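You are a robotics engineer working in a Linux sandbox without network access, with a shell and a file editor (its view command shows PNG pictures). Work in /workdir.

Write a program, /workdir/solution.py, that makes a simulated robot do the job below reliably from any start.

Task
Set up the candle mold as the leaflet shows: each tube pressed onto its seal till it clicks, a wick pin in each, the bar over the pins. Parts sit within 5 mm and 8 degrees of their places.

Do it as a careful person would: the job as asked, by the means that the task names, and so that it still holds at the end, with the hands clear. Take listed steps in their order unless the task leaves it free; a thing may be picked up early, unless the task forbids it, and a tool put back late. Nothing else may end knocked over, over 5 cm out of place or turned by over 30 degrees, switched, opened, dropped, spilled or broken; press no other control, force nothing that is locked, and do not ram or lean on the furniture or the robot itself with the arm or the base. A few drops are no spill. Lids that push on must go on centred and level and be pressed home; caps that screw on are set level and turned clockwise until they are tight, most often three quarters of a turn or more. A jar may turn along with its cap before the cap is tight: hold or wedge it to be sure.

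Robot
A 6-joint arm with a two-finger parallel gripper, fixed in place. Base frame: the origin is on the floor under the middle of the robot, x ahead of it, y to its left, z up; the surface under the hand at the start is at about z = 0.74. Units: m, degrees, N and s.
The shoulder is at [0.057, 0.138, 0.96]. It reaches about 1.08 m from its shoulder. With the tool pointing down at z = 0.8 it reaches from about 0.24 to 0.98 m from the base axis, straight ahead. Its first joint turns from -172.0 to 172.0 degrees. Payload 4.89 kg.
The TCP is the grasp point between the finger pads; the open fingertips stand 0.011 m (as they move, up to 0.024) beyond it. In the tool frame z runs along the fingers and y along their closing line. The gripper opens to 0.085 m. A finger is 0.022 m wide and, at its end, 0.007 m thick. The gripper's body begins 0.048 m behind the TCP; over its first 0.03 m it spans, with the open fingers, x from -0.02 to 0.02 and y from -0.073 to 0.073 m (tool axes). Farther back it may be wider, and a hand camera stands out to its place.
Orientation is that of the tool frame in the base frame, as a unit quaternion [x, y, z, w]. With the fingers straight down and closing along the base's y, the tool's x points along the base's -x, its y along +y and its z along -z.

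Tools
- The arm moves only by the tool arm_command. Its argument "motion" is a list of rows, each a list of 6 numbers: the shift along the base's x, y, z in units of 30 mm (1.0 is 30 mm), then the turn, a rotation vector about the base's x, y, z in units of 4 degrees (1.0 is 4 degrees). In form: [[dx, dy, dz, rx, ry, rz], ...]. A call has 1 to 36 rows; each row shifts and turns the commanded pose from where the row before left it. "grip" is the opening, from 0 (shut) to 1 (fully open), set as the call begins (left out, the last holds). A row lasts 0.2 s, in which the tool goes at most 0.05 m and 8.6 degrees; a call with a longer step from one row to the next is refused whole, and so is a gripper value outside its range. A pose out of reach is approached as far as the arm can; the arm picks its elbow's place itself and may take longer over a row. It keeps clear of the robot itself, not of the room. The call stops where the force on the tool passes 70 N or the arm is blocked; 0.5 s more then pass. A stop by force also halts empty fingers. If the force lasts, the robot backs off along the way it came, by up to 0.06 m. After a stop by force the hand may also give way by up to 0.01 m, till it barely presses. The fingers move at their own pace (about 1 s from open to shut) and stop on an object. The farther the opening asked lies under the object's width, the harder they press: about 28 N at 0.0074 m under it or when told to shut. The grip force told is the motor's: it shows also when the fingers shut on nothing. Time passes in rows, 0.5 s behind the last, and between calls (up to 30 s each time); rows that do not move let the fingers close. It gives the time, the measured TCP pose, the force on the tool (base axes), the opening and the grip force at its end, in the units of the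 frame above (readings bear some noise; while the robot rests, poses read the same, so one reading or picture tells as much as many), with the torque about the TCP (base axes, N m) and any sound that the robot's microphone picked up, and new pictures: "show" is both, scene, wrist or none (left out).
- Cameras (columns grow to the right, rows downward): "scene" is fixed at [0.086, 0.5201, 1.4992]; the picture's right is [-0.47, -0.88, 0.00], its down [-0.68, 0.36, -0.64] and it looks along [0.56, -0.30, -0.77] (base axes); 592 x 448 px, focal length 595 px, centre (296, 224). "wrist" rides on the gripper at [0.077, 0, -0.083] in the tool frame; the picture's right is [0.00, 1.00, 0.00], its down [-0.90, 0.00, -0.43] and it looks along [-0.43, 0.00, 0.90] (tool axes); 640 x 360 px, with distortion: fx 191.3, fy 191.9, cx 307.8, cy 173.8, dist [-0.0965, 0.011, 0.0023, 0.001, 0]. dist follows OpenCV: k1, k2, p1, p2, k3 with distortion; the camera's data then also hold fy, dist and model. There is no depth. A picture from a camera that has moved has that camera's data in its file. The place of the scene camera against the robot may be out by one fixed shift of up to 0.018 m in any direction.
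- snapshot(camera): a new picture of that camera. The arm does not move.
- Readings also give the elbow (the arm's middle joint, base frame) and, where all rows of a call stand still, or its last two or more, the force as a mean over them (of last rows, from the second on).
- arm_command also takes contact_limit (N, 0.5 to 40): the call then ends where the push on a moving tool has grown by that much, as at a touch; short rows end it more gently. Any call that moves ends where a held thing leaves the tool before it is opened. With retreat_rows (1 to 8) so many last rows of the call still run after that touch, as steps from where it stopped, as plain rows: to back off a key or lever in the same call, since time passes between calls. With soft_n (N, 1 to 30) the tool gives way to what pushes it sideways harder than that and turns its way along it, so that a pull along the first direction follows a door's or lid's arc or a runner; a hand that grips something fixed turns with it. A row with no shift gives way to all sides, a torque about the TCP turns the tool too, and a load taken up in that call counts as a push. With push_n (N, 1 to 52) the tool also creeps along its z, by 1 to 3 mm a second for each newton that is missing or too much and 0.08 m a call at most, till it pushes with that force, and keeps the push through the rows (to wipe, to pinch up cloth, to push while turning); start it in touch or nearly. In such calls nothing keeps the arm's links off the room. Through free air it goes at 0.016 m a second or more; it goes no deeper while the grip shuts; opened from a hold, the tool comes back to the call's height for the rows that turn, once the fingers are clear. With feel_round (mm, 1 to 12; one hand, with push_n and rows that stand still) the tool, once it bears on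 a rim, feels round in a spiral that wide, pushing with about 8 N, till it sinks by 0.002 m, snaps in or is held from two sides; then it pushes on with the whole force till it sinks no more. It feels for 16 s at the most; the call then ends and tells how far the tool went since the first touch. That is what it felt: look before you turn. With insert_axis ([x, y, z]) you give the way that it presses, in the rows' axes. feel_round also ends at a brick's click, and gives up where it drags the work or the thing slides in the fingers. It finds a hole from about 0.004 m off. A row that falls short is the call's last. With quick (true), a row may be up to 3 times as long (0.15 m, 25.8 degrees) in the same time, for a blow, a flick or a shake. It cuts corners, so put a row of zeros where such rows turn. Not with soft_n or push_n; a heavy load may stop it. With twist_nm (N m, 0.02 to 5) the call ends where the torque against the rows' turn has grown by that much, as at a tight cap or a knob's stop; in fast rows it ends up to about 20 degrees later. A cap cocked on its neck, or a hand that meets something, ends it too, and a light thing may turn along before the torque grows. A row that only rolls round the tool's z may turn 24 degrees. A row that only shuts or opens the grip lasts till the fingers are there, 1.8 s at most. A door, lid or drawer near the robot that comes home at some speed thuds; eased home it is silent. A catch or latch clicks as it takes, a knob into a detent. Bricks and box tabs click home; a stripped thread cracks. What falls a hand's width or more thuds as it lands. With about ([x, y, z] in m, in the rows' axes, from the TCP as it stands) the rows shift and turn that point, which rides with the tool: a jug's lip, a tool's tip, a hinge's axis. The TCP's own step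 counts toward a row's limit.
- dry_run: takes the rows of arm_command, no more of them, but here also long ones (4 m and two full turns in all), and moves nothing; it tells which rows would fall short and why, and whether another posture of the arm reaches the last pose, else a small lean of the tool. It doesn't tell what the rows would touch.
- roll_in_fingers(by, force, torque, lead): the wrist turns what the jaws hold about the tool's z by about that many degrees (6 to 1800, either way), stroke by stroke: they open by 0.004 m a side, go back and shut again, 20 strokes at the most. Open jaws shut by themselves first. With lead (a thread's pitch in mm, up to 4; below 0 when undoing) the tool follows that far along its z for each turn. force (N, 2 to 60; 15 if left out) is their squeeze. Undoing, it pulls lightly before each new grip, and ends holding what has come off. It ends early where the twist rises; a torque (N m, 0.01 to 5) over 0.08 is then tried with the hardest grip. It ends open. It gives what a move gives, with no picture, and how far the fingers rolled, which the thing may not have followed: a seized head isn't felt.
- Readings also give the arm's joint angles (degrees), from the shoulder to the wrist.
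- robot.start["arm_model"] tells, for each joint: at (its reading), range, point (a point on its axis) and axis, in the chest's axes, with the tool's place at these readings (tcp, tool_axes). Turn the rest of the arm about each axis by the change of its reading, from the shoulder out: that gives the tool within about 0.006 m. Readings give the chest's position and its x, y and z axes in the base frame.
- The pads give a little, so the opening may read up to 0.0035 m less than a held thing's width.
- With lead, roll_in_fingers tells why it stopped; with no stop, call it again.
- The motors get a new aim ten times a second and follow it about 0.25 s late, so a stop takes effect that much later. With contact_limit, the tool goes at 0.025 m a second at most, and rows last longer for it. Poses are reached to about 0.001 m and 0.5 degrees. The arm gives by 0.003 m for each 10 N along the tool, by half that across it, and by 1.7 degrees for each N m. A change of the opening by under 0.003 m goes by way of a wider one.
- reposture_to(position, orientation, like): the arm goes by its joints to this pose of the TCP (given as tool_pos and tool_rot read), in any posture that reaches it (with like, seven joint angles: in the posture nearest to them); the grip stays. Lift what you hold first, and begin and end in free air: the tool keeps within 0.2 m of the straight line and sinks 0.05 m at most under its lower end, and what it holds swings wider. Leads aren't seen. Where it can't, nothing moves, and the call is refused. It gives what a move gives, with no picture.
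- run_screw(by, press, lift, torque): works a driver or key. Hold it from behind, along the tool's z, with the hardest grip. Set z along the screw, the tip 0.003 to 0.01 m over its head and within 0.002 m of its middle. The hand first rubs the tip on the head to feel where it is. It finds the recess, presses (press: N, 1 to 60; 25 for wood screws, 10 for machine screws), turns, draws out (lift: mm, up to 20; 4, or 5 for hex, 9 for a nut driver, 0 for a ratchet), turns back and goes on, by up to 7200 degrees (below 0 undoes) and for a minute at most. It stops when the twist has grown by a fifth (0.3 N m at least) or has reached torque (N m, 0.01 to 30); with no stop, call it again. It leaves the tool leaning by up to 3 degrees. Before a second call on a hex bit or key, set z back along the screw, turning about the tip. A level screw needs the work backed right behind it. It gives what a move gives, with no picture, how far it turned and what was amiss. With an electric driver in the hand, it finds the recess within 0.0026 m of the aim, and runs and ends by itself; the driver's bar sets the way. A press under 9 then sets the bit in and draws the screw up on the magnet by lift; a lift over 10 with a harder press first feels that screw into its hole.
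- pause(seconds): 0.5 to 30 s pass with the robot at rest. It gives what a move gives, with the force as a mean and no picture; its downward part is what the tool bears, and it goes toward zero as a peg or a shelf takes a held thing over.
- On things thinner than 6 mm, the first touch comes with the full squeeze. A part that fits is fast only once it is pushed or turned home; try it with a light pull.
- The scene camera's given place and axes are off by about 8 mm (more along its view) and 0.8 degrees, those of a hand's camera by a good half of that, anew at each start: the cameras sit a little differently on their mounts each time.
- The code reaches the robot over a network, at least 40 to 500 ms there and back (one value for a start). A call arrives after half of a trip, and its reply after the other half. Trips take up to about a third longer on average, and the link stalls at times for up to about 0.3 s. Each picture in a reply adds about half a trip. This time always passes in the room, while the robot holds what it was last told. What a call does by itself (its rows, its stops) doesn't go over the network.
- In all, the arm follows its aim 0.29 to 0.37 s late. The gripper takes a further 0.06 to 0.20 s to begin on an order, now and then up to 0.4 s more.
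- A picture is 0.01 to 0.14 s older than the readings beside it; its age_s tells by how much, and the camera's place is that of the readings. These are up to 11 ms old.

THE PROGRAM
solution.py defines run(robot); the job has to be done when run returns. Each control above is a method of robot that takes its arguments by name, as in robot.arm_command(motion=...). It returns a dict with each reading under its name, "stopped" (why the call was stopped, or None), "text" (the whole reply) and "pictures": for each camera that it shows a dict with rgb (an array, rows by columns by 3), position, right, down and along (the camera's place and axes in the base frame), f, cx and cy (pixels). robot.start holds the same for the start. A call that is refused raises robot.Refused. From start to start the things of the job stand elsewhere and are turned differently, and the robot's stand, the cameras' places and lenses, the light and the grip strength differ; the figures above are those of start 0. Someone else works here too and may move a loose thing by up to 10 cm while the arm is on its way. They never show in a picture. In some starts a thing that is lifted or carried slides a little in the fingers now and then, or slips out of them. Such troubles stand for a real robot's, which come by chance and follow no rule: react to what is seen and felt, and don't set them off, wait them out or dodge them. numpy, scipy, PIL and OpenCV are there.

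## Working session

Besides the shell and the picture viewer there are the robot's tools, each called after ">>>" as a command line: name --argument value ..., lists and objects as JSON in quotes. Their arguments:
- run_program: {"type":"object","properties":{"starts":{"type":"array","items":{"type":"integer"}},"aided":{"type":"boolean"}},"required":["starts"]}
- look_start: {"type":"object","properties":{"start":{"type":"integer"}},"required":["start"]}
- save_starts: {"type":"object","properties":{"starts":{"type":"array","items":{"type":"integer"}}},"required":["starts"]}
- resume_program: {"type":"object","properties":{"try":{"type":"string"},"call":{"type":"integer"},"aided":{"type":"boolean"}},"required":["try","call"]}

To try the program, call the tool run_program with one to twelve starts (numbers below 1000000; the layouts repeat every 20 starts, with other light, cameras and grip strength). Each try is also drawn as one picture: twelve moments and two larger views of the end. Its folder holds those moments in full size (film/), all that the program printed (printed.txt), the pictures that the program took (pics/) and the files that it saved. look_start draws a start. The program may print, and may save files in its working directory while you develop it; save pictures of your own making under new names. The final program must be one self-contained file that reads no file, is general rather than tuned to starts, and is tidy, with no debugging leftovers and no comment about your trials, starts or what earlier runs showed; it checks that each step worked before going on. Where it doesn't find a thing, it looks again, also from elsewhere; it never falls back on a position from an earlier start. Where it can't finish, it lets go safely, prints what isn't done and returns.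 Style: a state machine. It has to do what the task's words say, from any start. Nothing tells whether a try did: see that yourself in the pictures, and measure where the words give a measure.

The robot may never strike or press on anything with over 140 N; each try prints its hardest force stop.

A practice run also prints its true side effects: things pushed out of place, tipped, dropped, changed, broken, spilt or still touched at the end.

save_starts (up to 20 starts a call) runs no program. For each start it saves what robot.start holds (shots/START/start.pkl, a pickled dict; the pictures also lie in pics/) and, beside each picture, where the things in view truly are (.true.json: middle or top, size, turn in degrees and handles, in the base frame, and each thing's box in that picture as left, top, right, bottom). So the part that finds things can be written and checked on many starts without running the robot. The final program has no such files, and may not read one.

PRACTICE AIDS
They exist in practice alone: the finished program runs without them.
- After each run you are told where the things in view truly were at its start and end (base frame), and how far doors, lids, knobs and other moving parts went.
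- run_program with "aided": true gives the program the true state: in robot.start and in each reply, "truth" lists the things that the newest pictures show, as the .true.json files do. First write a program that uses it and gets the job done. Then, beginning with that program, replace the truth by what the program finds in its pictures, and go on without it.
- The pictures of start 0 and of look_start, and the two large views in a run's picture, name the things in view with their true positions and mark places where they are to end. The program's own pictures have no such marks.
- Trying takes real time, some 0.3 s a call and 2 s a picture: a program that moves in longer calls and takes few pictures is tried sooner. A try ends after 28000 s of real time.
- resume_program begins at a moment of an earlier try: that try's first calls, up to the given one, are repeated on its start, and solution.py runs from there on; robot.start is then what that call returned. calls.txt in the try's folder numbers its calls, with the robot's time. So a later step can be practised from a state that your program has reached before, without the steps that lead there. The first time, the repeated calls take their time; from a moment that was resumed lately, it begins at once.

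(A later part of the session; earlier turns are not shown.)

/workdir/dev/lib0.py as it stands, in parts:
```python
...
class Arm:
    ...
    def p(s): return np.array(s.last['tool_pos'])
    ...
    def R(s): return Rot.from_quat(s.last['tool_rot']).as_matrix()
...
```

View /workdir/v/a.png

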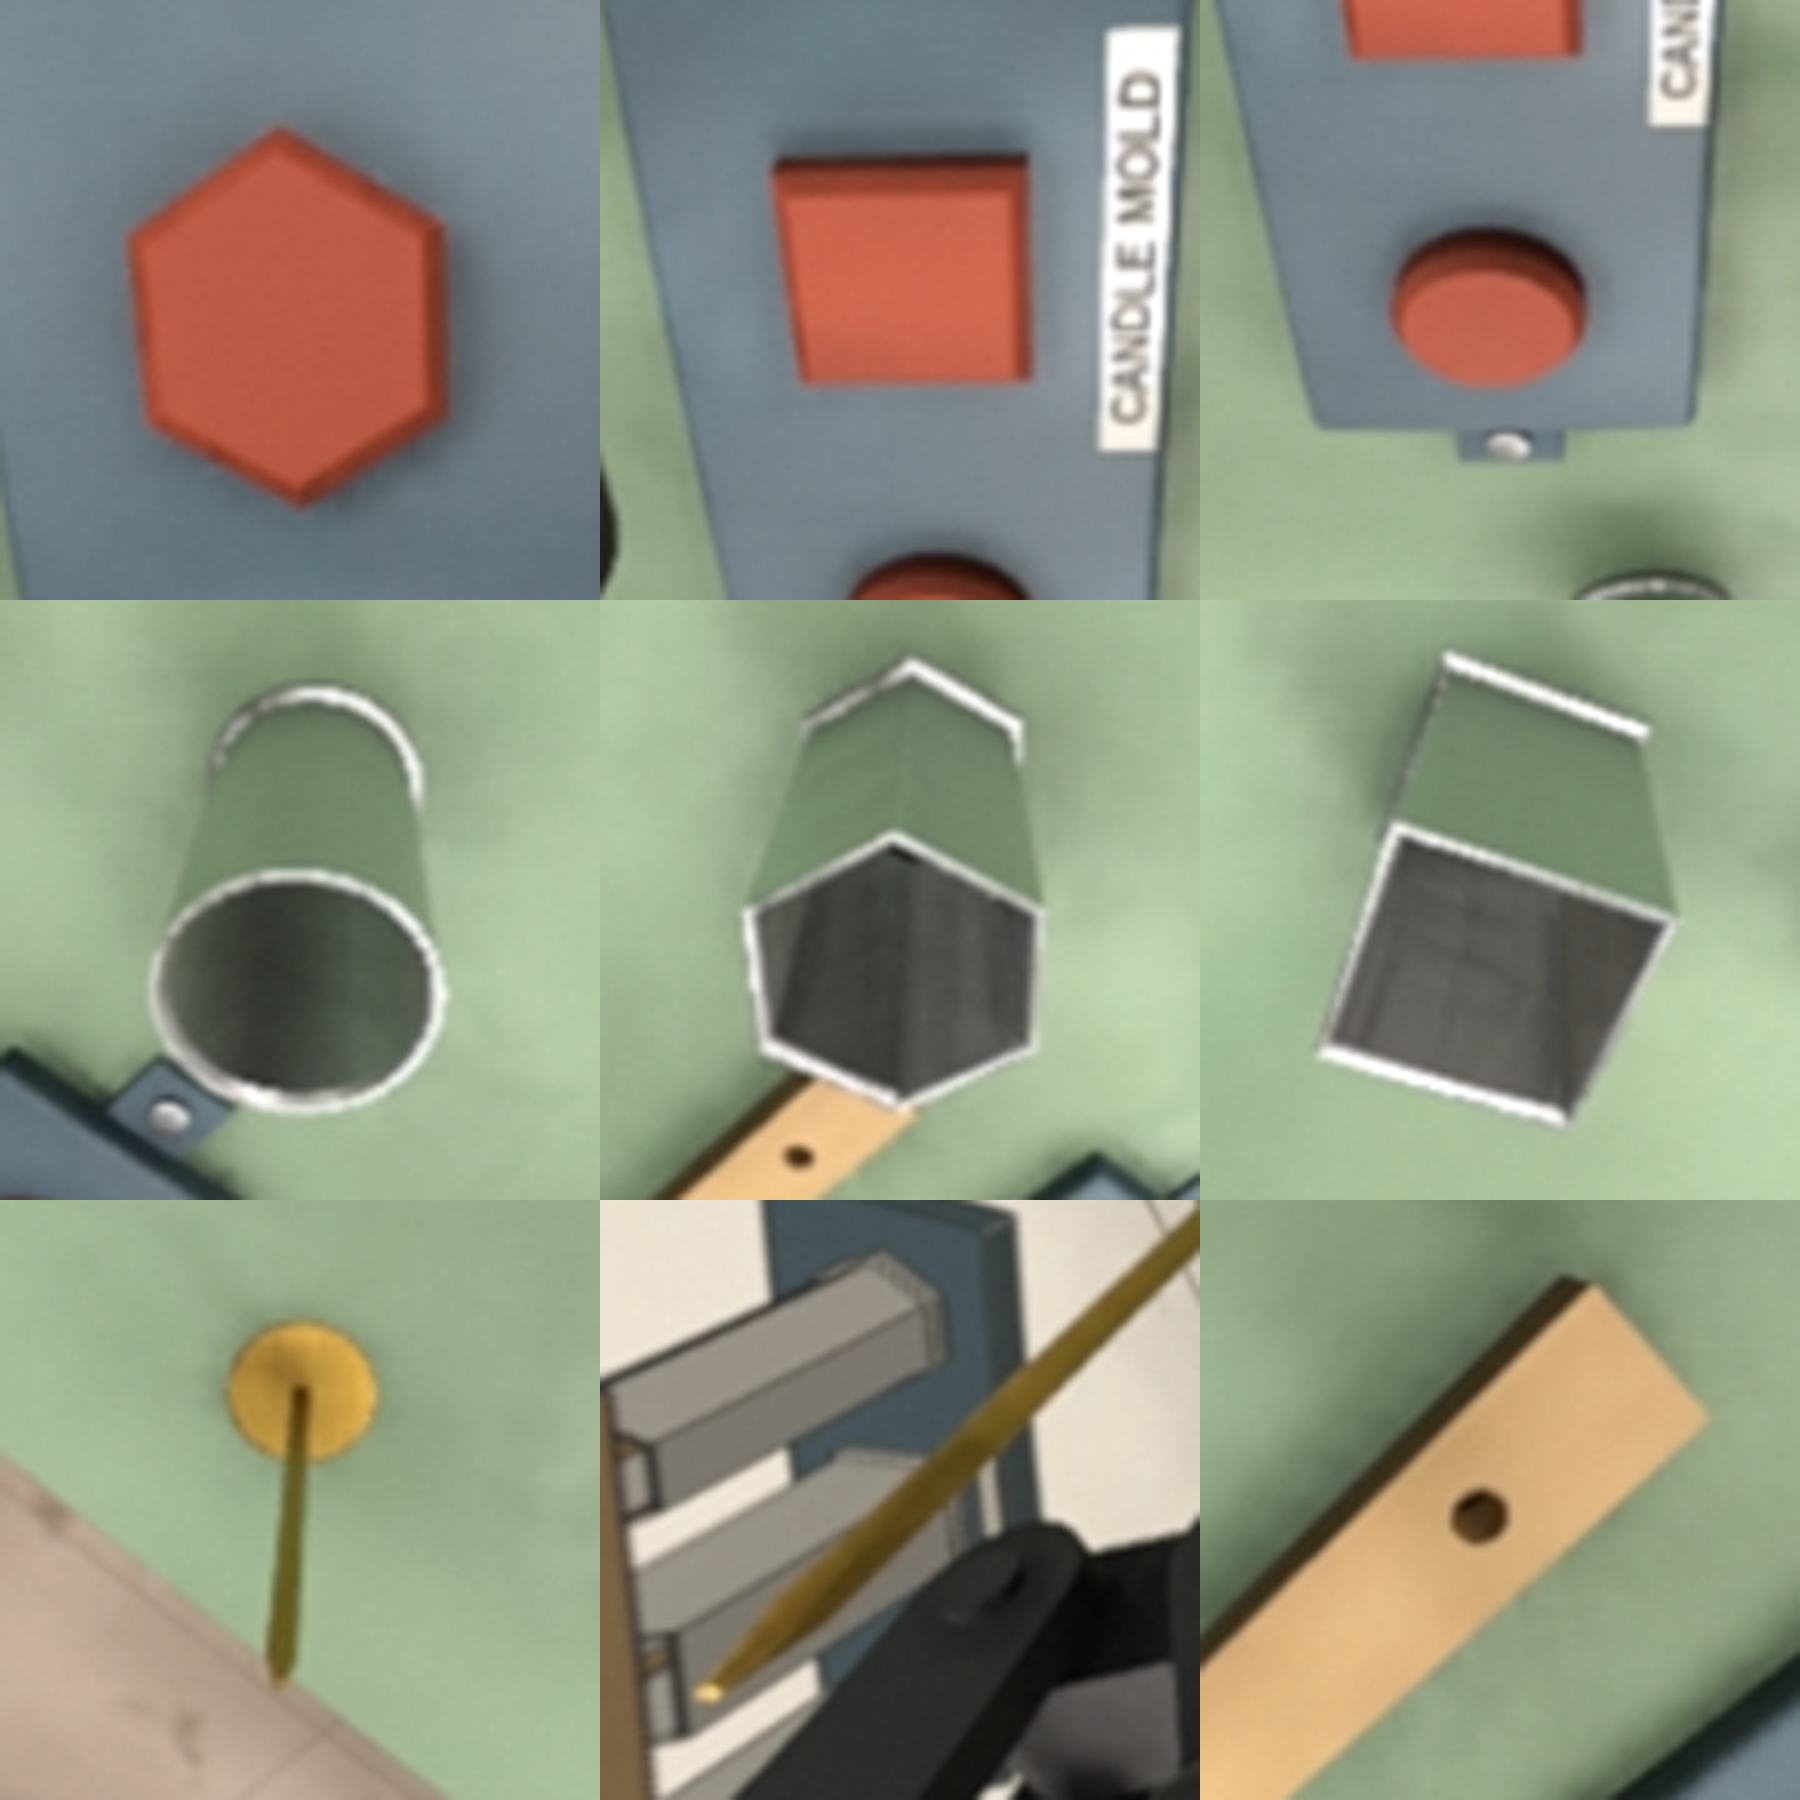

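```bash
cd /workdir; cat > dev/geo.py <<'EOF'
import numpy as np, cv2
from scipy.spatial.transform import Rotation as Rot
from scipy.optimize import least_squares
from scipy.ndimage import map_coordinates, gaussian_filter1d
class View:
    def __init__(s, pic, fix=np.zeros(6)):
        s.pic=pic; s.rgb=pic['rgb'].astype(np.float32)
        s.R0=Rot.from_matrix(np.array([pic['right'],pic['down'],pic['along']]).T).as_matrix(); s.p0=np.array(pic['position'])
        s.f=np.array([pic['f'],pic.get('fy',pic['f'])]); s.c=np.array([pic['cx'],pic['cy']])
        s.k=np.array(pic.get('dist',np.zeros(5)),float); s.set(fix)
    def set(s,fix):
        s.R=s.R0@Rot.from_rotvec(fix[3:6]).as_matrix(); s.p=s.p0+s.R0@fix[:3]
        s.ff=s.f*(1+fix[6]) if len(fix)>6 else s.f
        s.cc=s.c+fix[7:9] if len(fix)>7 else s.c
    def project(s,X):
        c=(np.asarray(X)-s.p)@s.R
        x,y=c[...,0]/c[...,2],c[...,1]/c[...,2]
        r2=x*x+y*y;k1,k2,p1,p2,k3=s.k
        g=1+r2*(k1+r2*(k2+r2*k3))
        return np.stack([x*g+2*p1*x*y+p2*(r2+2*x*x),y*g+p1*(r2+2*y*y)+2*p2*x*y],-1)*s.ff+s.cc
    def ray(s,uv):
        K=np.array([[s.ff[0],0,s.cc[0]],[0,s.ff[1],s.cc[1]],[0,0,1]])
        n=cv2.undistortPointsIter(np.array(uv,float).reshape(-1,1,2),K,s.k,None,None,(3,50,1e-8)).reshape(-1,2)
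        return np.c_[n,np.ones(len(n))]@s.R.T
    def onz(s,uv,z):
        d=s.ray(uv); return s.p+d*((z-s.p[2])/d[:,2])[:,None]
def ngon(n,across,z,ph=0):
    r=across/2/np.cos(np.pi/n) if n<10 else across/2
    a=ph+np.arange(n)*2*np.pi/n
    return np.c_[r*np.cos(a),r*np.sin(a),np.full(n,z)]
def search(img,uv,n,rng,pol=1):
    t=np.arange(-rng,rng+.01,.25)
    P=uv[:,None]+n[:,None]*t[None,:,None]
    pr=map_coordinates(img,[P[...,1],P[...,0]],order=1,mode='nearest')
    g=pol*gaussian_filter1d(pr,2.5,axis=1,order=1,mode='nearest')*4
    i=np.clip(g.argmax(1),1,len(t)-2);r=np.arange(len(i))
    a,b,c=g[r,i-1],g[r,i],g[r,i+1]
    d=np.clip(.5*(a-c)/np.minimum(a-2*b+c,-1e-6),-1,1)
    return uv+n*(t[i]+d*.25)[:,None],b
EOF
cat > dev/ba.py <<'EOF'
import sys; sys.path.insert(0,'dev')
from geo import *; import pickle
L=pickle.load(open(sys.argv[1],'rb'))
V=[View(l[1]['pictures']['wrist']) for l in L if l[0]=='base']
def world(q,X): return X@Rot.from_euler('z',q[2]).as_matrix().T+[q[0],q[1],q[3]]
def solids(g):
    sp,top,ch,hh=g[:4]
    return [np.vstack([ngon(n,top,0,ph),ngon(n,top+2*ch,-hh,ph)])+[x,0,0] for n,ph,x in((32,0,-sp),(4,np.pi/4,0),(6,0,sp))]
x=np.r_[0.612,0.335,-np.pi/4,0.76, 0.07,0.031,0.0025,0.003, np.zeros(6)]
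v=V[0]; c=v.onz([[343,148],[243,148]],0.76); x[:2]=c.mean(0)[:2]; x[2]=np.arctan2(*(c[1]-c[0])[[1,0]]); x[4]=np.linalg.norm(c[1]-c[0])/2; print(x)
for rng in (12,8,5,3,2,2,2):
    obs=[]
    for v in V:
        v.set(x[8:]); img=v.rgb[...,0]-v.rgb[...,2]
        for k,S in enumerate(solids(x[4:8])):
            uv=v.project(world(x[:4],S)); h=cv2.convexHull(uv.astype(np.float32),returnPoints=False).ravel()
            I=[];J=[];T=[];N=[]
            for a,b in zip(h,np.roll(h,-1)):
                d=uv[b]-uv[a];l=np.linalg.norm(d)
                ts=[.5] if l<6 else np.linspace(2/l,1-2/l,int(l/2))
                for t in ts: I.append(a);J.append(b);T.append(t);N.append([d[1]/l,-d[0]/l])
            T=np.array(T)[:,None];N=np.array(N);P=v.project(world(x[:4],S[I]*(1-T)+S[J]*T))
            o,st=search(img,P,N,rng,-1); ok=st>8
            obs.append((v,k,np.array(I)[ok],np.array(J)[ok],T[ok],N[ok],o[ok]))
    def res(x,split=False):
        Ss=solids(x[4:8]);r=[]
        for v,k,I,J,T,N,o in obs:
            v.set(x[8:]);S=Ss[k]
            r.append(((v.project(world(x[:4],S[I]*(1-T)+S[J]*T))-o)*N).sum(1))
        if split: return r
        return np.r_[np.concatenate(r),x[8:11]/.005,x[11:14]/.008]
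    x=least_squares(res,x,loss='soft_l1',f_scale=.3,x_scale=.001).x
    print(rng,np.round(x,4),np.std(res(x)))
print([round(float(np.std(r)),2) for r in res(x,True)])
pickle.dump(x,open('dev/x0.pkl','wb'))
# plate, label, etc. in base frame
v=V[5];v.set(x[8:])
Rb=Rot.from_euler('z',x[2]).as_matrix()
ims=[]
for v in (V[0],V[1],V[3],V[4]):
  v.set(x[8:])
  for z in (0.752,):
    gx,gy=np.meshgrid(np.arange(-.16,.16,.0002),np.arange(-.045,.045,.0002))
    uv=v.project(world([x[0],x[1],x[2],z],np.stack([gx,gy,0*gx],-1))).astype(np.float32)
    im=cv2.remap(v.pic['rgb'][...,::-1].copy(),uv[...,0],uv[...,1],cv2.INTER_CUBIC)
    im[25::50,::4]=0;im[::4,::50]=0
    ims.append(im)
cv2.imwrite('v/a.png',np.vstack(ims))
EOF
python3 dev/ba.py runs/002_start0/log.pkl
```

```text
[ 0.63339189  0.32859546 -0.79182263  0.76        0.0745018   0.031
  0.0025      0.003       0.          0.          0.          0.
  0.          0.        ]
12 [ 6.253e-01  3.363e-01 -7.787e-01  7.584e-01  7.590e-02  3.960e-02
 -2.100e-03 -1.300e-03  6.600e-03  8.000e-04  4.000e-04  9.000e-03
  1.600e-02  0.000e+00] 3.08640485309534
8 [ 6.249e-01  3.364e-01 -7.776e-01  7.616e-01  7.500e-02  3.550e-02
  2.830e-02  4.800e-03  8.000e-03  0.000e+00  1.200e-03  4.600e-03
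  1.060e-02 -5.000e-04] 0.46665777449890267
5 [ 0.6265  0.3325 -0.7778  0.7632  0.0789  0.0377  0.0327  0.0032 -0.
 -0.     -0.      0.     -0.      0.    ] 5.5065947345256106e-08
3 [ 0.6313  0.3386 -0.8047  0.7569  0.078   0.0408  0.039   0.0096 -0.
  0.      0.      0.      0.      0.    ] 0.03054077093638709
2 [ 6.302e-01  3.388e-01 -8.053e-01  7.726e-01  7.610e-02  6.070e-02
  2.860e-02  2.210e-02  1.100e-03  2.000e-04  1.000e-04 -0.000e+00
  7.000e-04  2.000e-04] 0.5846328780420066
2 [ 6.300e-01  3.390e-01 -8.016e-01  7.698e-01  7.800e-02  5.080e-02
  3.440e-02  2.220e-02  6.000e-04 -2.000e-04 -1.000e-04  3.000e-04
 -3.000e-04 -3.000e-04] 0.638763674146076
2 [ 6.301e-01  3.392e-01 -8.112e-01  7.902e-01  7.620e-02  6.710e-02
  2.550e-02  3.800e-02  9.000e-04  3.000e-04  1.000e-04 -3.000e-04
 -1.000e-04 -3.000e-04] 0.6266855031714731
[nan, nan, 0.69, nan, nan, 0.79, nan, nan, 0.89, nan, nan, 0.65, 0.05, nan, nan, 0.53, nan, nan]
numpy/_core/_methods.py:222: RuntimeWarning: Degrees of freedom <= 0 for slice
  ret = _var(a, axis=axis, dtype=dtype, out=out, ddof=ddof,
numpy/_core/_methods.py:180: RuntimeWarning: invalid value encountered in divide
  arrmean = um.true_divide(arrmean, div, out=arrmean,
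numpy/_core/_methods.py:214: RuntimeWarning: invalid value encountered in scalar divide
  ret = ret.dtype.type(ret / rcount)
```

View /workdir/v/a.png

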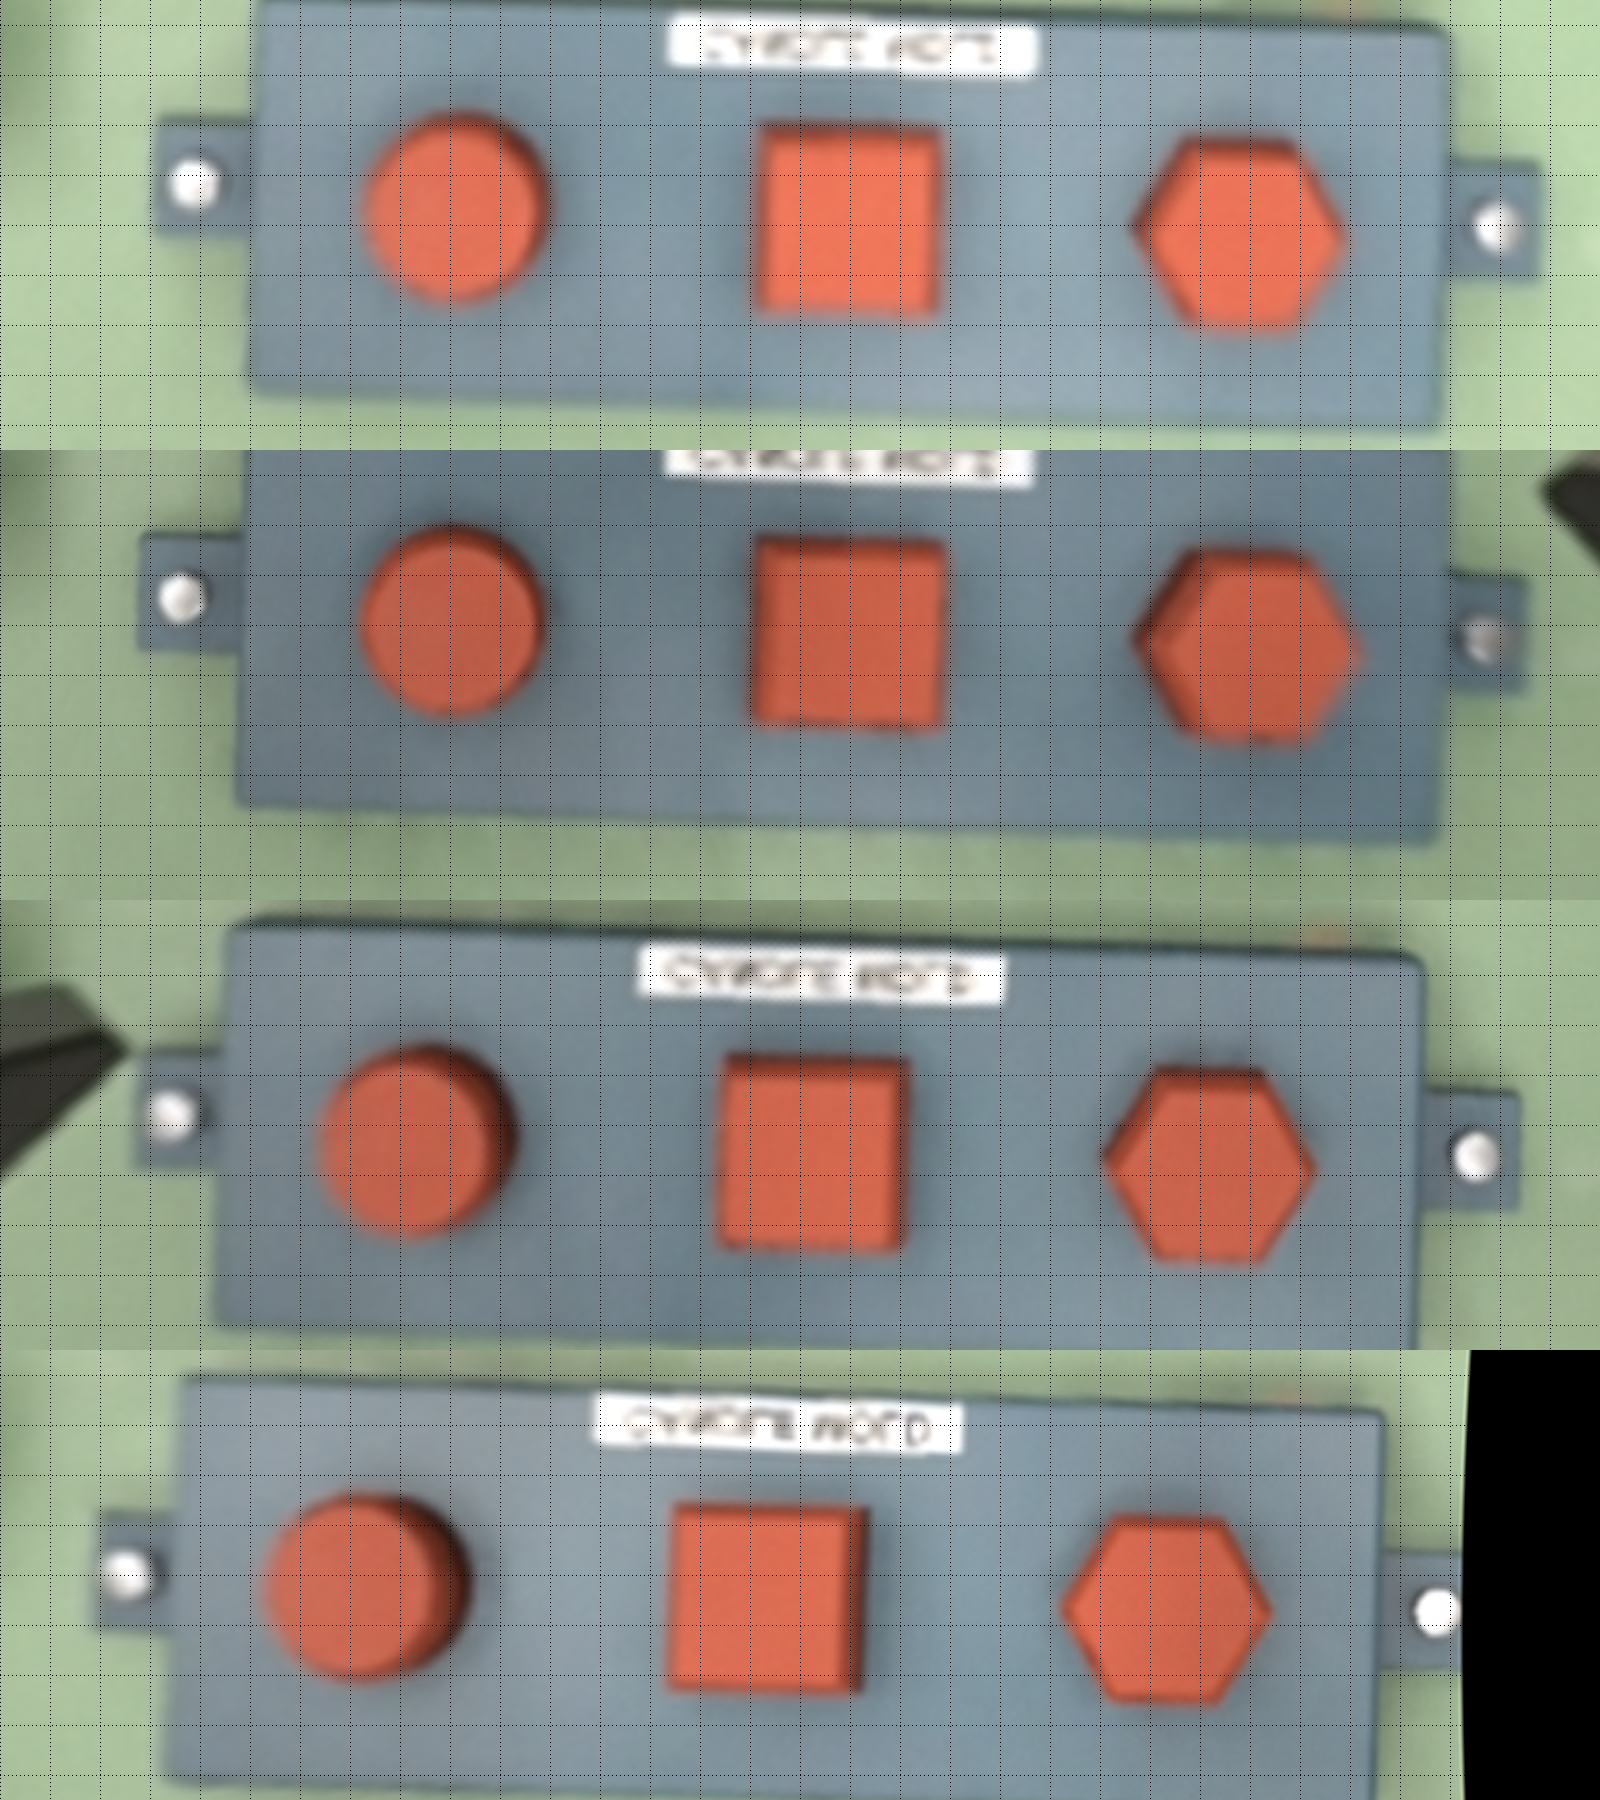

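```bash
cd /workdir; python3 - <<'EOF'
s=open('dev/ba.py').read()
s=s.replace("for rng in (12,8,5,3,2,2,2):","g0=np.array([0.075,0.032,0.002,0.003]);np.set_printoptions(suppress=True,linewidth=200)\nfor rng in (12,10,8,5,3,2,2,2):")
s=s.replace("x[11:14]/.008]","x[11:14]/.008,(x[4:8]-g0)/(1e-6 if rng>3 else .002)]")
open('dev/ba.py','w').write(s)
EOF
python3 dev/ba.py runs/002_start0/log.pkl
```

```text
[ 0.63339189  0.32859546 -0.79182263  0.76        0.0745018   0.031
  0.0025      0.003       0.          0.          0.          0.
  0.          0.        ]
12 [ 0.6256  0.3362 -0.7788  0.7632  0.075   0.032   0.002   0.003   0.0067  0.0016  0.0006  0.0117  0.0159 -0.0004] 3.1504200152160524
10 [ 0.6249  0.3365 -0.7773  0.7643  0.075   0.032   0.002   0.003   0.0081  0.0002  0.001   0.0059  0.0106 -0.0005] 0.4092450268027981
8 [ 0.6249  0.3365 -0.7773  0.7643  0.075   0.032   0.002   0.003   0.0081  0.0002  0.0011  0.0059  0.0107 -0.0005] 0.4033778898949829
5 [ 0.6249  0.3365 -0.7773  0.7643  0.075   0.032   0.002   0.003   0.0081  0.0002  0.0011  0.0059  0.0107 -0.0005] 0.40336675464077476
3 [ 0.625   0.3364 -0.7788  0.7661  0.0752  0.0319  0.0019  0.0044  0.0081 -0.0002  0.0004  0.0028  0.0103  0.0006] 0.2851005476425482
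2 [ 0.625   0.3364 -0.7801  0.7659  0.0751  0.033   0.0013  0.0039  0.0082  0.      0.0003  0.0024  0.0093  0.0016] 0.2136573601813317
2 [ 0.625   0.3364 -0.7807  0.7663  0.0749  0.0333  0.001   0.0038  0.0083  0.0003  0.0001  0.0022  0.009   0.0021] 0.20200706433391555
2 [ 0.625   0.3364 -0.7814  0.7666  0.0749  0.0334  0.0009  0.0038  0.0083  0.0005 -0.0003  0.002   0.0091  0.003 ] 0.19747792362689245
[0.23, 0.15, 0.22, 0.18, 0.11, 0.18, 0.23, 0.14, 0.2, 0.17, 0.1, 0.1, 0.21, 0.14, 0.07, 0.36, 0.12, 0.12]
```

View /workdir/v/a.png

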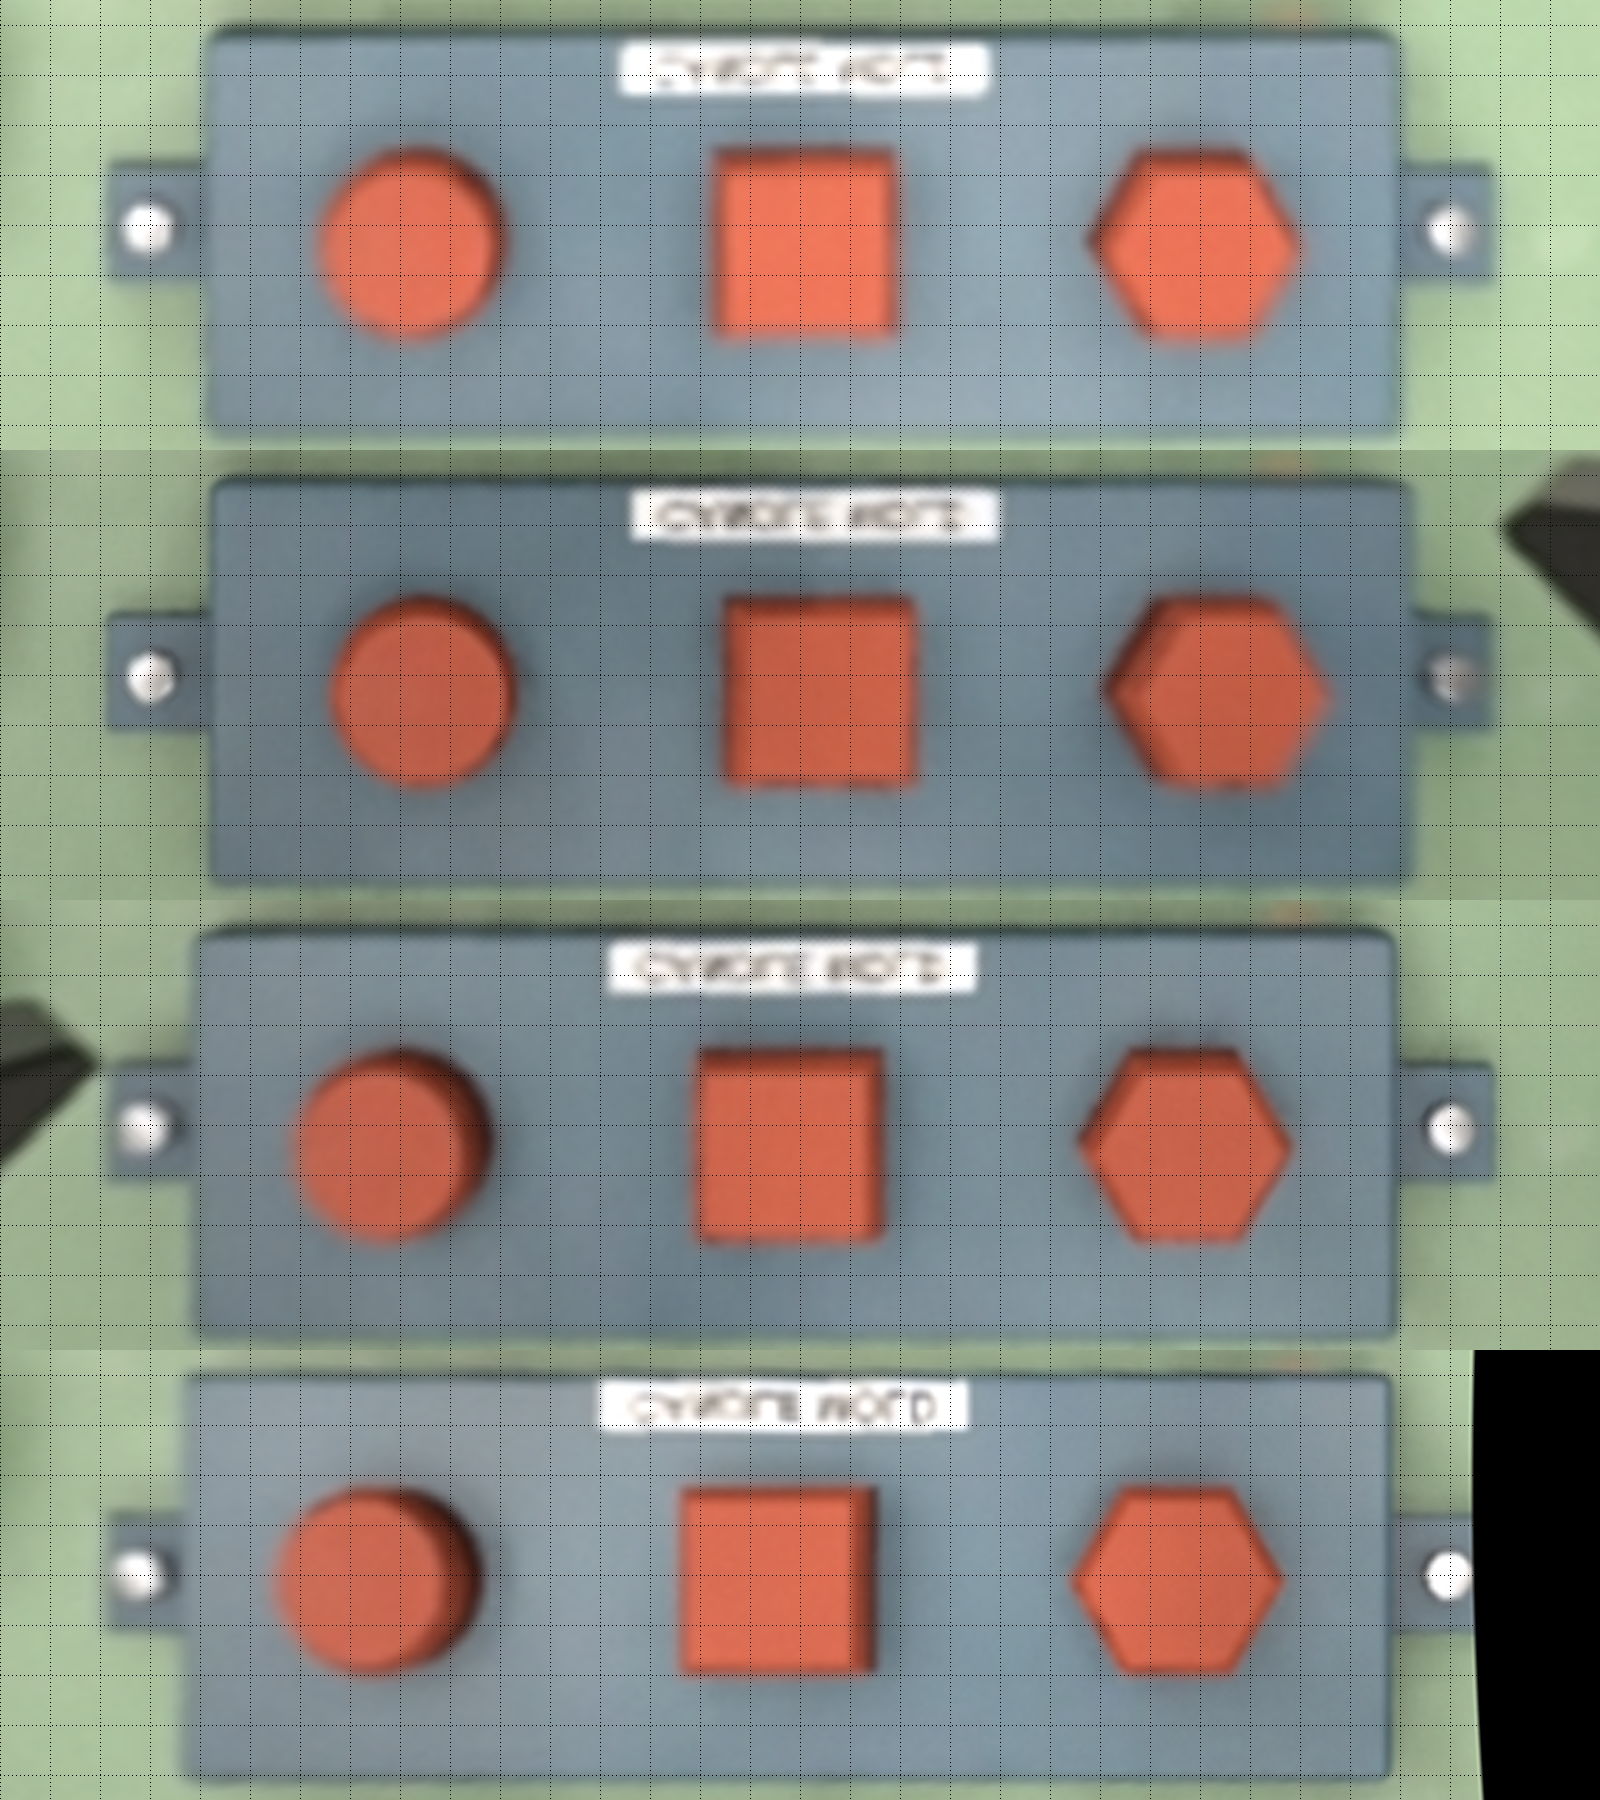

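```bash
cd /workdir; cat > dev/lib0.py <<'EOF'
import numpy as np, pickle, os, time
from scipy.spatial.transform import Rotation as Rot
np.set_printoptions(suppress=True,linewidth=200)
DOWN = np.array([[-1.,0,0],[0,1,0],[0,0,-1]])
Z = np.array([0,0,1.])
def down(yaw, pitch=0, roll=0):
    return Rot.from_euler('z', yaw, degrees=True).as_matrix() @ DOWN @ Rot.from_euler('yx', [pitch,roll], degrees=True).as_matrix()
class Arm:
    def __init__(s, robot):
        s.r = robot; s.last = robot.start; s.log = []; s.sync(); s.n=0
    def sync(s): s.cp=s.p; s.cR=s.R
    @property
    def p(s): return np.array(s.last['tool_pos'])
    @property
    def R(s): return Rot.from_quat(s.last['tool_rot']).as_matrix()
    def cmd(s, tag='', **k):
        l = s.last = s.r.arm_command(**k); s.n+=1
        for row in k['motion']:
            s.cp=s.cp+np.array(row[:3])*.03; s.cR=Rot.from_rotvec(np.array(row[3:])*4,degrees=True).as_matrix()@s.cR
        extra={a:b for a,b in l.items() if a not in ('text','clock','tool_pos','tool_rot','ft_force','torque','grip_width','finger_force','joint angles','elbow',"joints allow a turn about the tool's z of",'chest position','chest axes','truth','pictures') and b is not None}
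        print(s.n,tag, {a:b for a,b in k.items() if a!='motion'}, len(k['motion']), '| t',l['clock'],l['tool_pos'],'err',np.round((s.p-s.cp)*1000,1), np.round(Rot.from_matrix(s.R@s.cR.T).as_rotvec(degrees=True),1),'F',l['ft_force'],l['torque'],'g',l['grip_width'],l['finger_force'],extra)
        if l['stopped'] or 'push_n' in k: print('   TEXT',l['text'].replace('\n','; ')); s.sync()
        if l.get('pictures'):
            s.log.append((tag, {a:b for a,b in l.items() if a not in ('scene','wrist')}))
        return l
    def go(s, p, R=None, step=0.035, turn=7, tail=1, tag='', **k):
        R = s.cR if R is None else R
        d = np.array(p) - s.cp
        w = Rot.from_matrix(R @ s.cR.T).as_rotvec(degrees=True)
        n = int(max(1, np.ceil(np.linalg.norm(d)/step), np.ceil(np.linalg.norm(w)/turn)))
        rows = [list(d/n/0.03)+list(w/n/4)]*n + [[0]*6]*tail
        while len(rows) > 36:
            s.cmd(motion=rows[:30]); rows = rows[30:]
        return s.cmd(tag, motion=rows, **k)
    def fine(s,p,R=None,n=3):
        R = s.cR if R is None else R
        for i in range(n):
            if np.linalg.norm(s.p-p)<.0003: break
            s.go(s.cp+p-s.p,R@s.R.T@s.cR,tag='fine')
    def grip(s,w,**k): return s.cmd('grip',motion=[[0]*6],grip=w/.085,**k)
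    def save(s, name='log.pkl'):
        pickle.dump(s.log, open(name,'wb'))
EOF
cat dev/lib0.py > solution.py; cat >> solution.py <<'EOF'
def run(robot):
    a = Arm(robot)
    B = np.array([0.625,0.3364,0]); by=-44.8
    for yaw,h,pi,ro in ((45,0.90,-25,0),(45,0.88,20,0),(135,0.9,0,20),(135,0.9,0,-10),(90,0.9,-20,0)):
        a.go(B+Z*h, down(yaw,pi,ro), show='wrist', tag='base')
    T=np.array([0.601,0.114,0])
    a.go(T+Z*0.9,down(68))
    a.go(T+Z*0.84,down(68),grip=0.7)
    for i in range(2): a.cmd(motion=[[0]*6])
    for i in range(4): a.go(a.cp+[0.0005,0,0])
    for i in range(4): a.go(a.cp-[0.0005,0,0])
    a.fine(T+Z*0.84)
    a.go(T+Z*0.80,show='wrist',tag='pre')
    a.grip(0,show='wrist')
    a.go(T+Z*0.90,show='wrist',tag='held')
    a.go(B+Z*0.90,down(by+180))
    a.go(B+Z*0.835,show='both',tag='over')
    a.fine(B+Z*0.835)
    for i in range(14):
        l=a.go(a.cp-Z*.002,tail=2,tag='down')
        if abs(l['ft_force'][2])>35: break
    a.cmd(motion=[[0]*6],show='both',tag='pressed')
    a.go(a.p+Z*.0005)
    a.grip(0.06)
    a.go(B+Z*0.9,show='both',tag='after')
    a.save()
EOF
```

```text
(no output)
```

>>> run_program --starts '[0]' --aided true

```text
start 0: the program ran to its end; ended at 73 s after 46 calls; force stops 0; side effects: none; picture: runs/003_start0/film.png
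truly, at the start (base frame, m): wick pin middle [0.684, 0.401, 0.792], turned -78.0 degrees; wick pin middle [0.802, 0.098, 0.792], turned 58.0 degrees; wick pin middle [0.641, 0.45, 0.792], turned -137.0 degrees; wick bar middle [0.559, 0.265, 0.747], turned -44.0 degrees; round mold tube middle [0.45, 0.465, 0.777], turned -126.0 degrees; square mold tube middle [0.601, 0.114, 0.777], turned 68.0 degrees; six-sided mold tube middle [0.412, 0.346, 0.777], turned -121.0 degrees
truly, at the end (base frame, m): wick pin middle [0.684, 0.401, 0.792], turned -78.0 degrees; wick pin middle [0.802, 0.098, 0.792], turned 58.0 degrees; wick pin middle [0.641, 0.45, 0.792], turned -137.0 degrees; wick bar middle [0.559, 0.265, 0.747], turned -44.0 degrees; round mold tube middle [0.45, 0.465, 0.777], turned -126.0 degrees; square mold tube middle [0.626, 0.336, 0.79], turned 135.0 degrees; six-sided mold tube middle [0.412, 0.346, 0.777], turned -121.0 degrees; candle mold leaflet middle [0.747, 0.543, 0.873], turned -44.0 degrees
.0401 27.4 {'mean force': [0.17, 0.04, -0.81]}
33 down {} 3 | t 54.4 [0.6251, 0.3359, 0.825] err [-0.2 -0.1 -0.7] [ 0.1 -0.2  0.1] F [0.8, 0.7, -0.4] [-0.02, 0.02, 0.0] g 0.0401 27.8 {'mean force': [0.16, 0.08, -0.58]}
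34 down {} 3 | t 55.9 [0.6249, 0.3356, 0.8228] err [-0.4 -0.4 -0.9] [ 0.1 -0.   0.1] F [0.5, -0.4, -1.3] [0.01, -0.03, 0.0] g 0.0401 28.3 {'mean force': [-0.22, -0.2, -0.67]}
35 down {} 3 | t 57.3 [0.6248, 0.3358, 0.8205] err [-0.5 -0.2 -1.2] [ 0.1 -0.2  0.1] F [0.4, 0.3, -1.1] [0.03, -0.04, 0.01] g 0.0401 27.7 {'mean force': [-0.04, -0.21, -0.77]}
36 down {} 3 | t 58.8 [0.6255, 0.3343, 0.8193] err [ 0.2 -1.7 -0.4] [ 0.1 -0.2  0.1] F [-0.5, 0.5, -0.4] [0.02, -0.02, -0.02] g 0.0401 27.8 {'mean force': [-0.02, 0.11, -0.98]}
37 down {} 3 | t 60.2 [0.6258, 0.3347, 0.8174] err [ 0.5 -1.3 -0.3] [ 0.1 -0.2  0.1] F [-0.7, -0.4, -0.6] [0.03, -0.01, 0.0] g 0.0401 27.5 {'mean force': [0.09, -0.22, -0.98]}
38 down {} 3 | t 61.7 [0.6259, 0.3357, 0.8154] err [ 0.6 -0.3 -0.3] [ 0.1 -0.2  0.1] F [-0.4, -1.1, 0.3] [-0.03, 0.01, 0.03] g 0.0401 27.2 {'mean force': [-0.04, 0.06, -0.43]}
39 down {} 3 | t 63.1 [0.626, 0.3355, 0.8137] err [ 0.7 -0.5  0. ] [ 0.1 -0.2  0.1] F [0.8, -0.2, 0.4] [-0.01, 0.04, -0.01] g 0.0401 27.6 {'mean force': [-0.25, 0.21, 0.27]}
40 down {} 3 | t 64.8 [0.6256, 0.3358, 0.8128] err [ 0.3 -0.2  1.1] [-0.1 -0.1  0.1] F [-2.1, 0.9, 4.1] [-0.14, 0.06, 0.01] g 0.0401 27.7 {'mean force': [-1.79, 0.53, 4.21], 'heard': 'snap'}
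41 down {} 3 | t 66.2 [0.6256, 0.3358, 0.8128] err [ 0.3 -0.2  3.1] [-0.1 -0.1  0.1] F [-4.7, 0.9, 7.3] [-0.16, 0.05, 0.01] g 0.0401 27.6 {'mean force': [-3.99, 0.99, 7.46]}
42 down {} 3 | t 67.7 [0.6256, 0.3358, 0.8128] err [ 0.3 -0.2  5.1] [-0.1 -0.1  0.1] F [-2.0, 2.3, 10.1] [-0.18, 0.12, 0.0] g 0.0401 28.2 {'mean force': [-1.16, 1.94, 10.93]}
43 pressed {'show': 'both'} 1 | t 68.7 [0.6256, 0.3358, 0.8128] err [ 0.3 -0.2  5.1] [-0.  -0.1  0.1] F [-0.9, 2.0, 11.0] [-0.17, 0.15, 0.01] g 0.0401 27.8 {'mean force': [-0.55, 1.88, 11.01]}
44  {} 2 | t 70.2 [0.6256, 0.3357, 0.8128] err [ 0.  -0.1 -0.5] [ 0.  -0.   0.1] F [2.0, 2.7, -0.2] [-0.13, 0.03, -0.01] g 0.0401 27.8 {}
45 grip {'grip': 0.7058823529411764} 1 | t 71.6 [0.6252, 0.3348, 0.8126] err [-0.4 -1.  -0.7] [ 0.  -0.   0.1] F [-0.7, 0.0, 0.2] [-0.08, -0.01, -0.01] g 0.0603 0.0 {'mean force': [0.73, 0.55, -0.06]}
46 after {'show': 'both'} 4 | t 73.3 [0.6231, 0.3344, 0.8996] err [-1.9 -2.  -0.4] [ 0.  -0.   0.1] F [-0.3, 0.1, -0.1] [0.0, -0.01, 0.03] g 0.0603 0.1 {}
```

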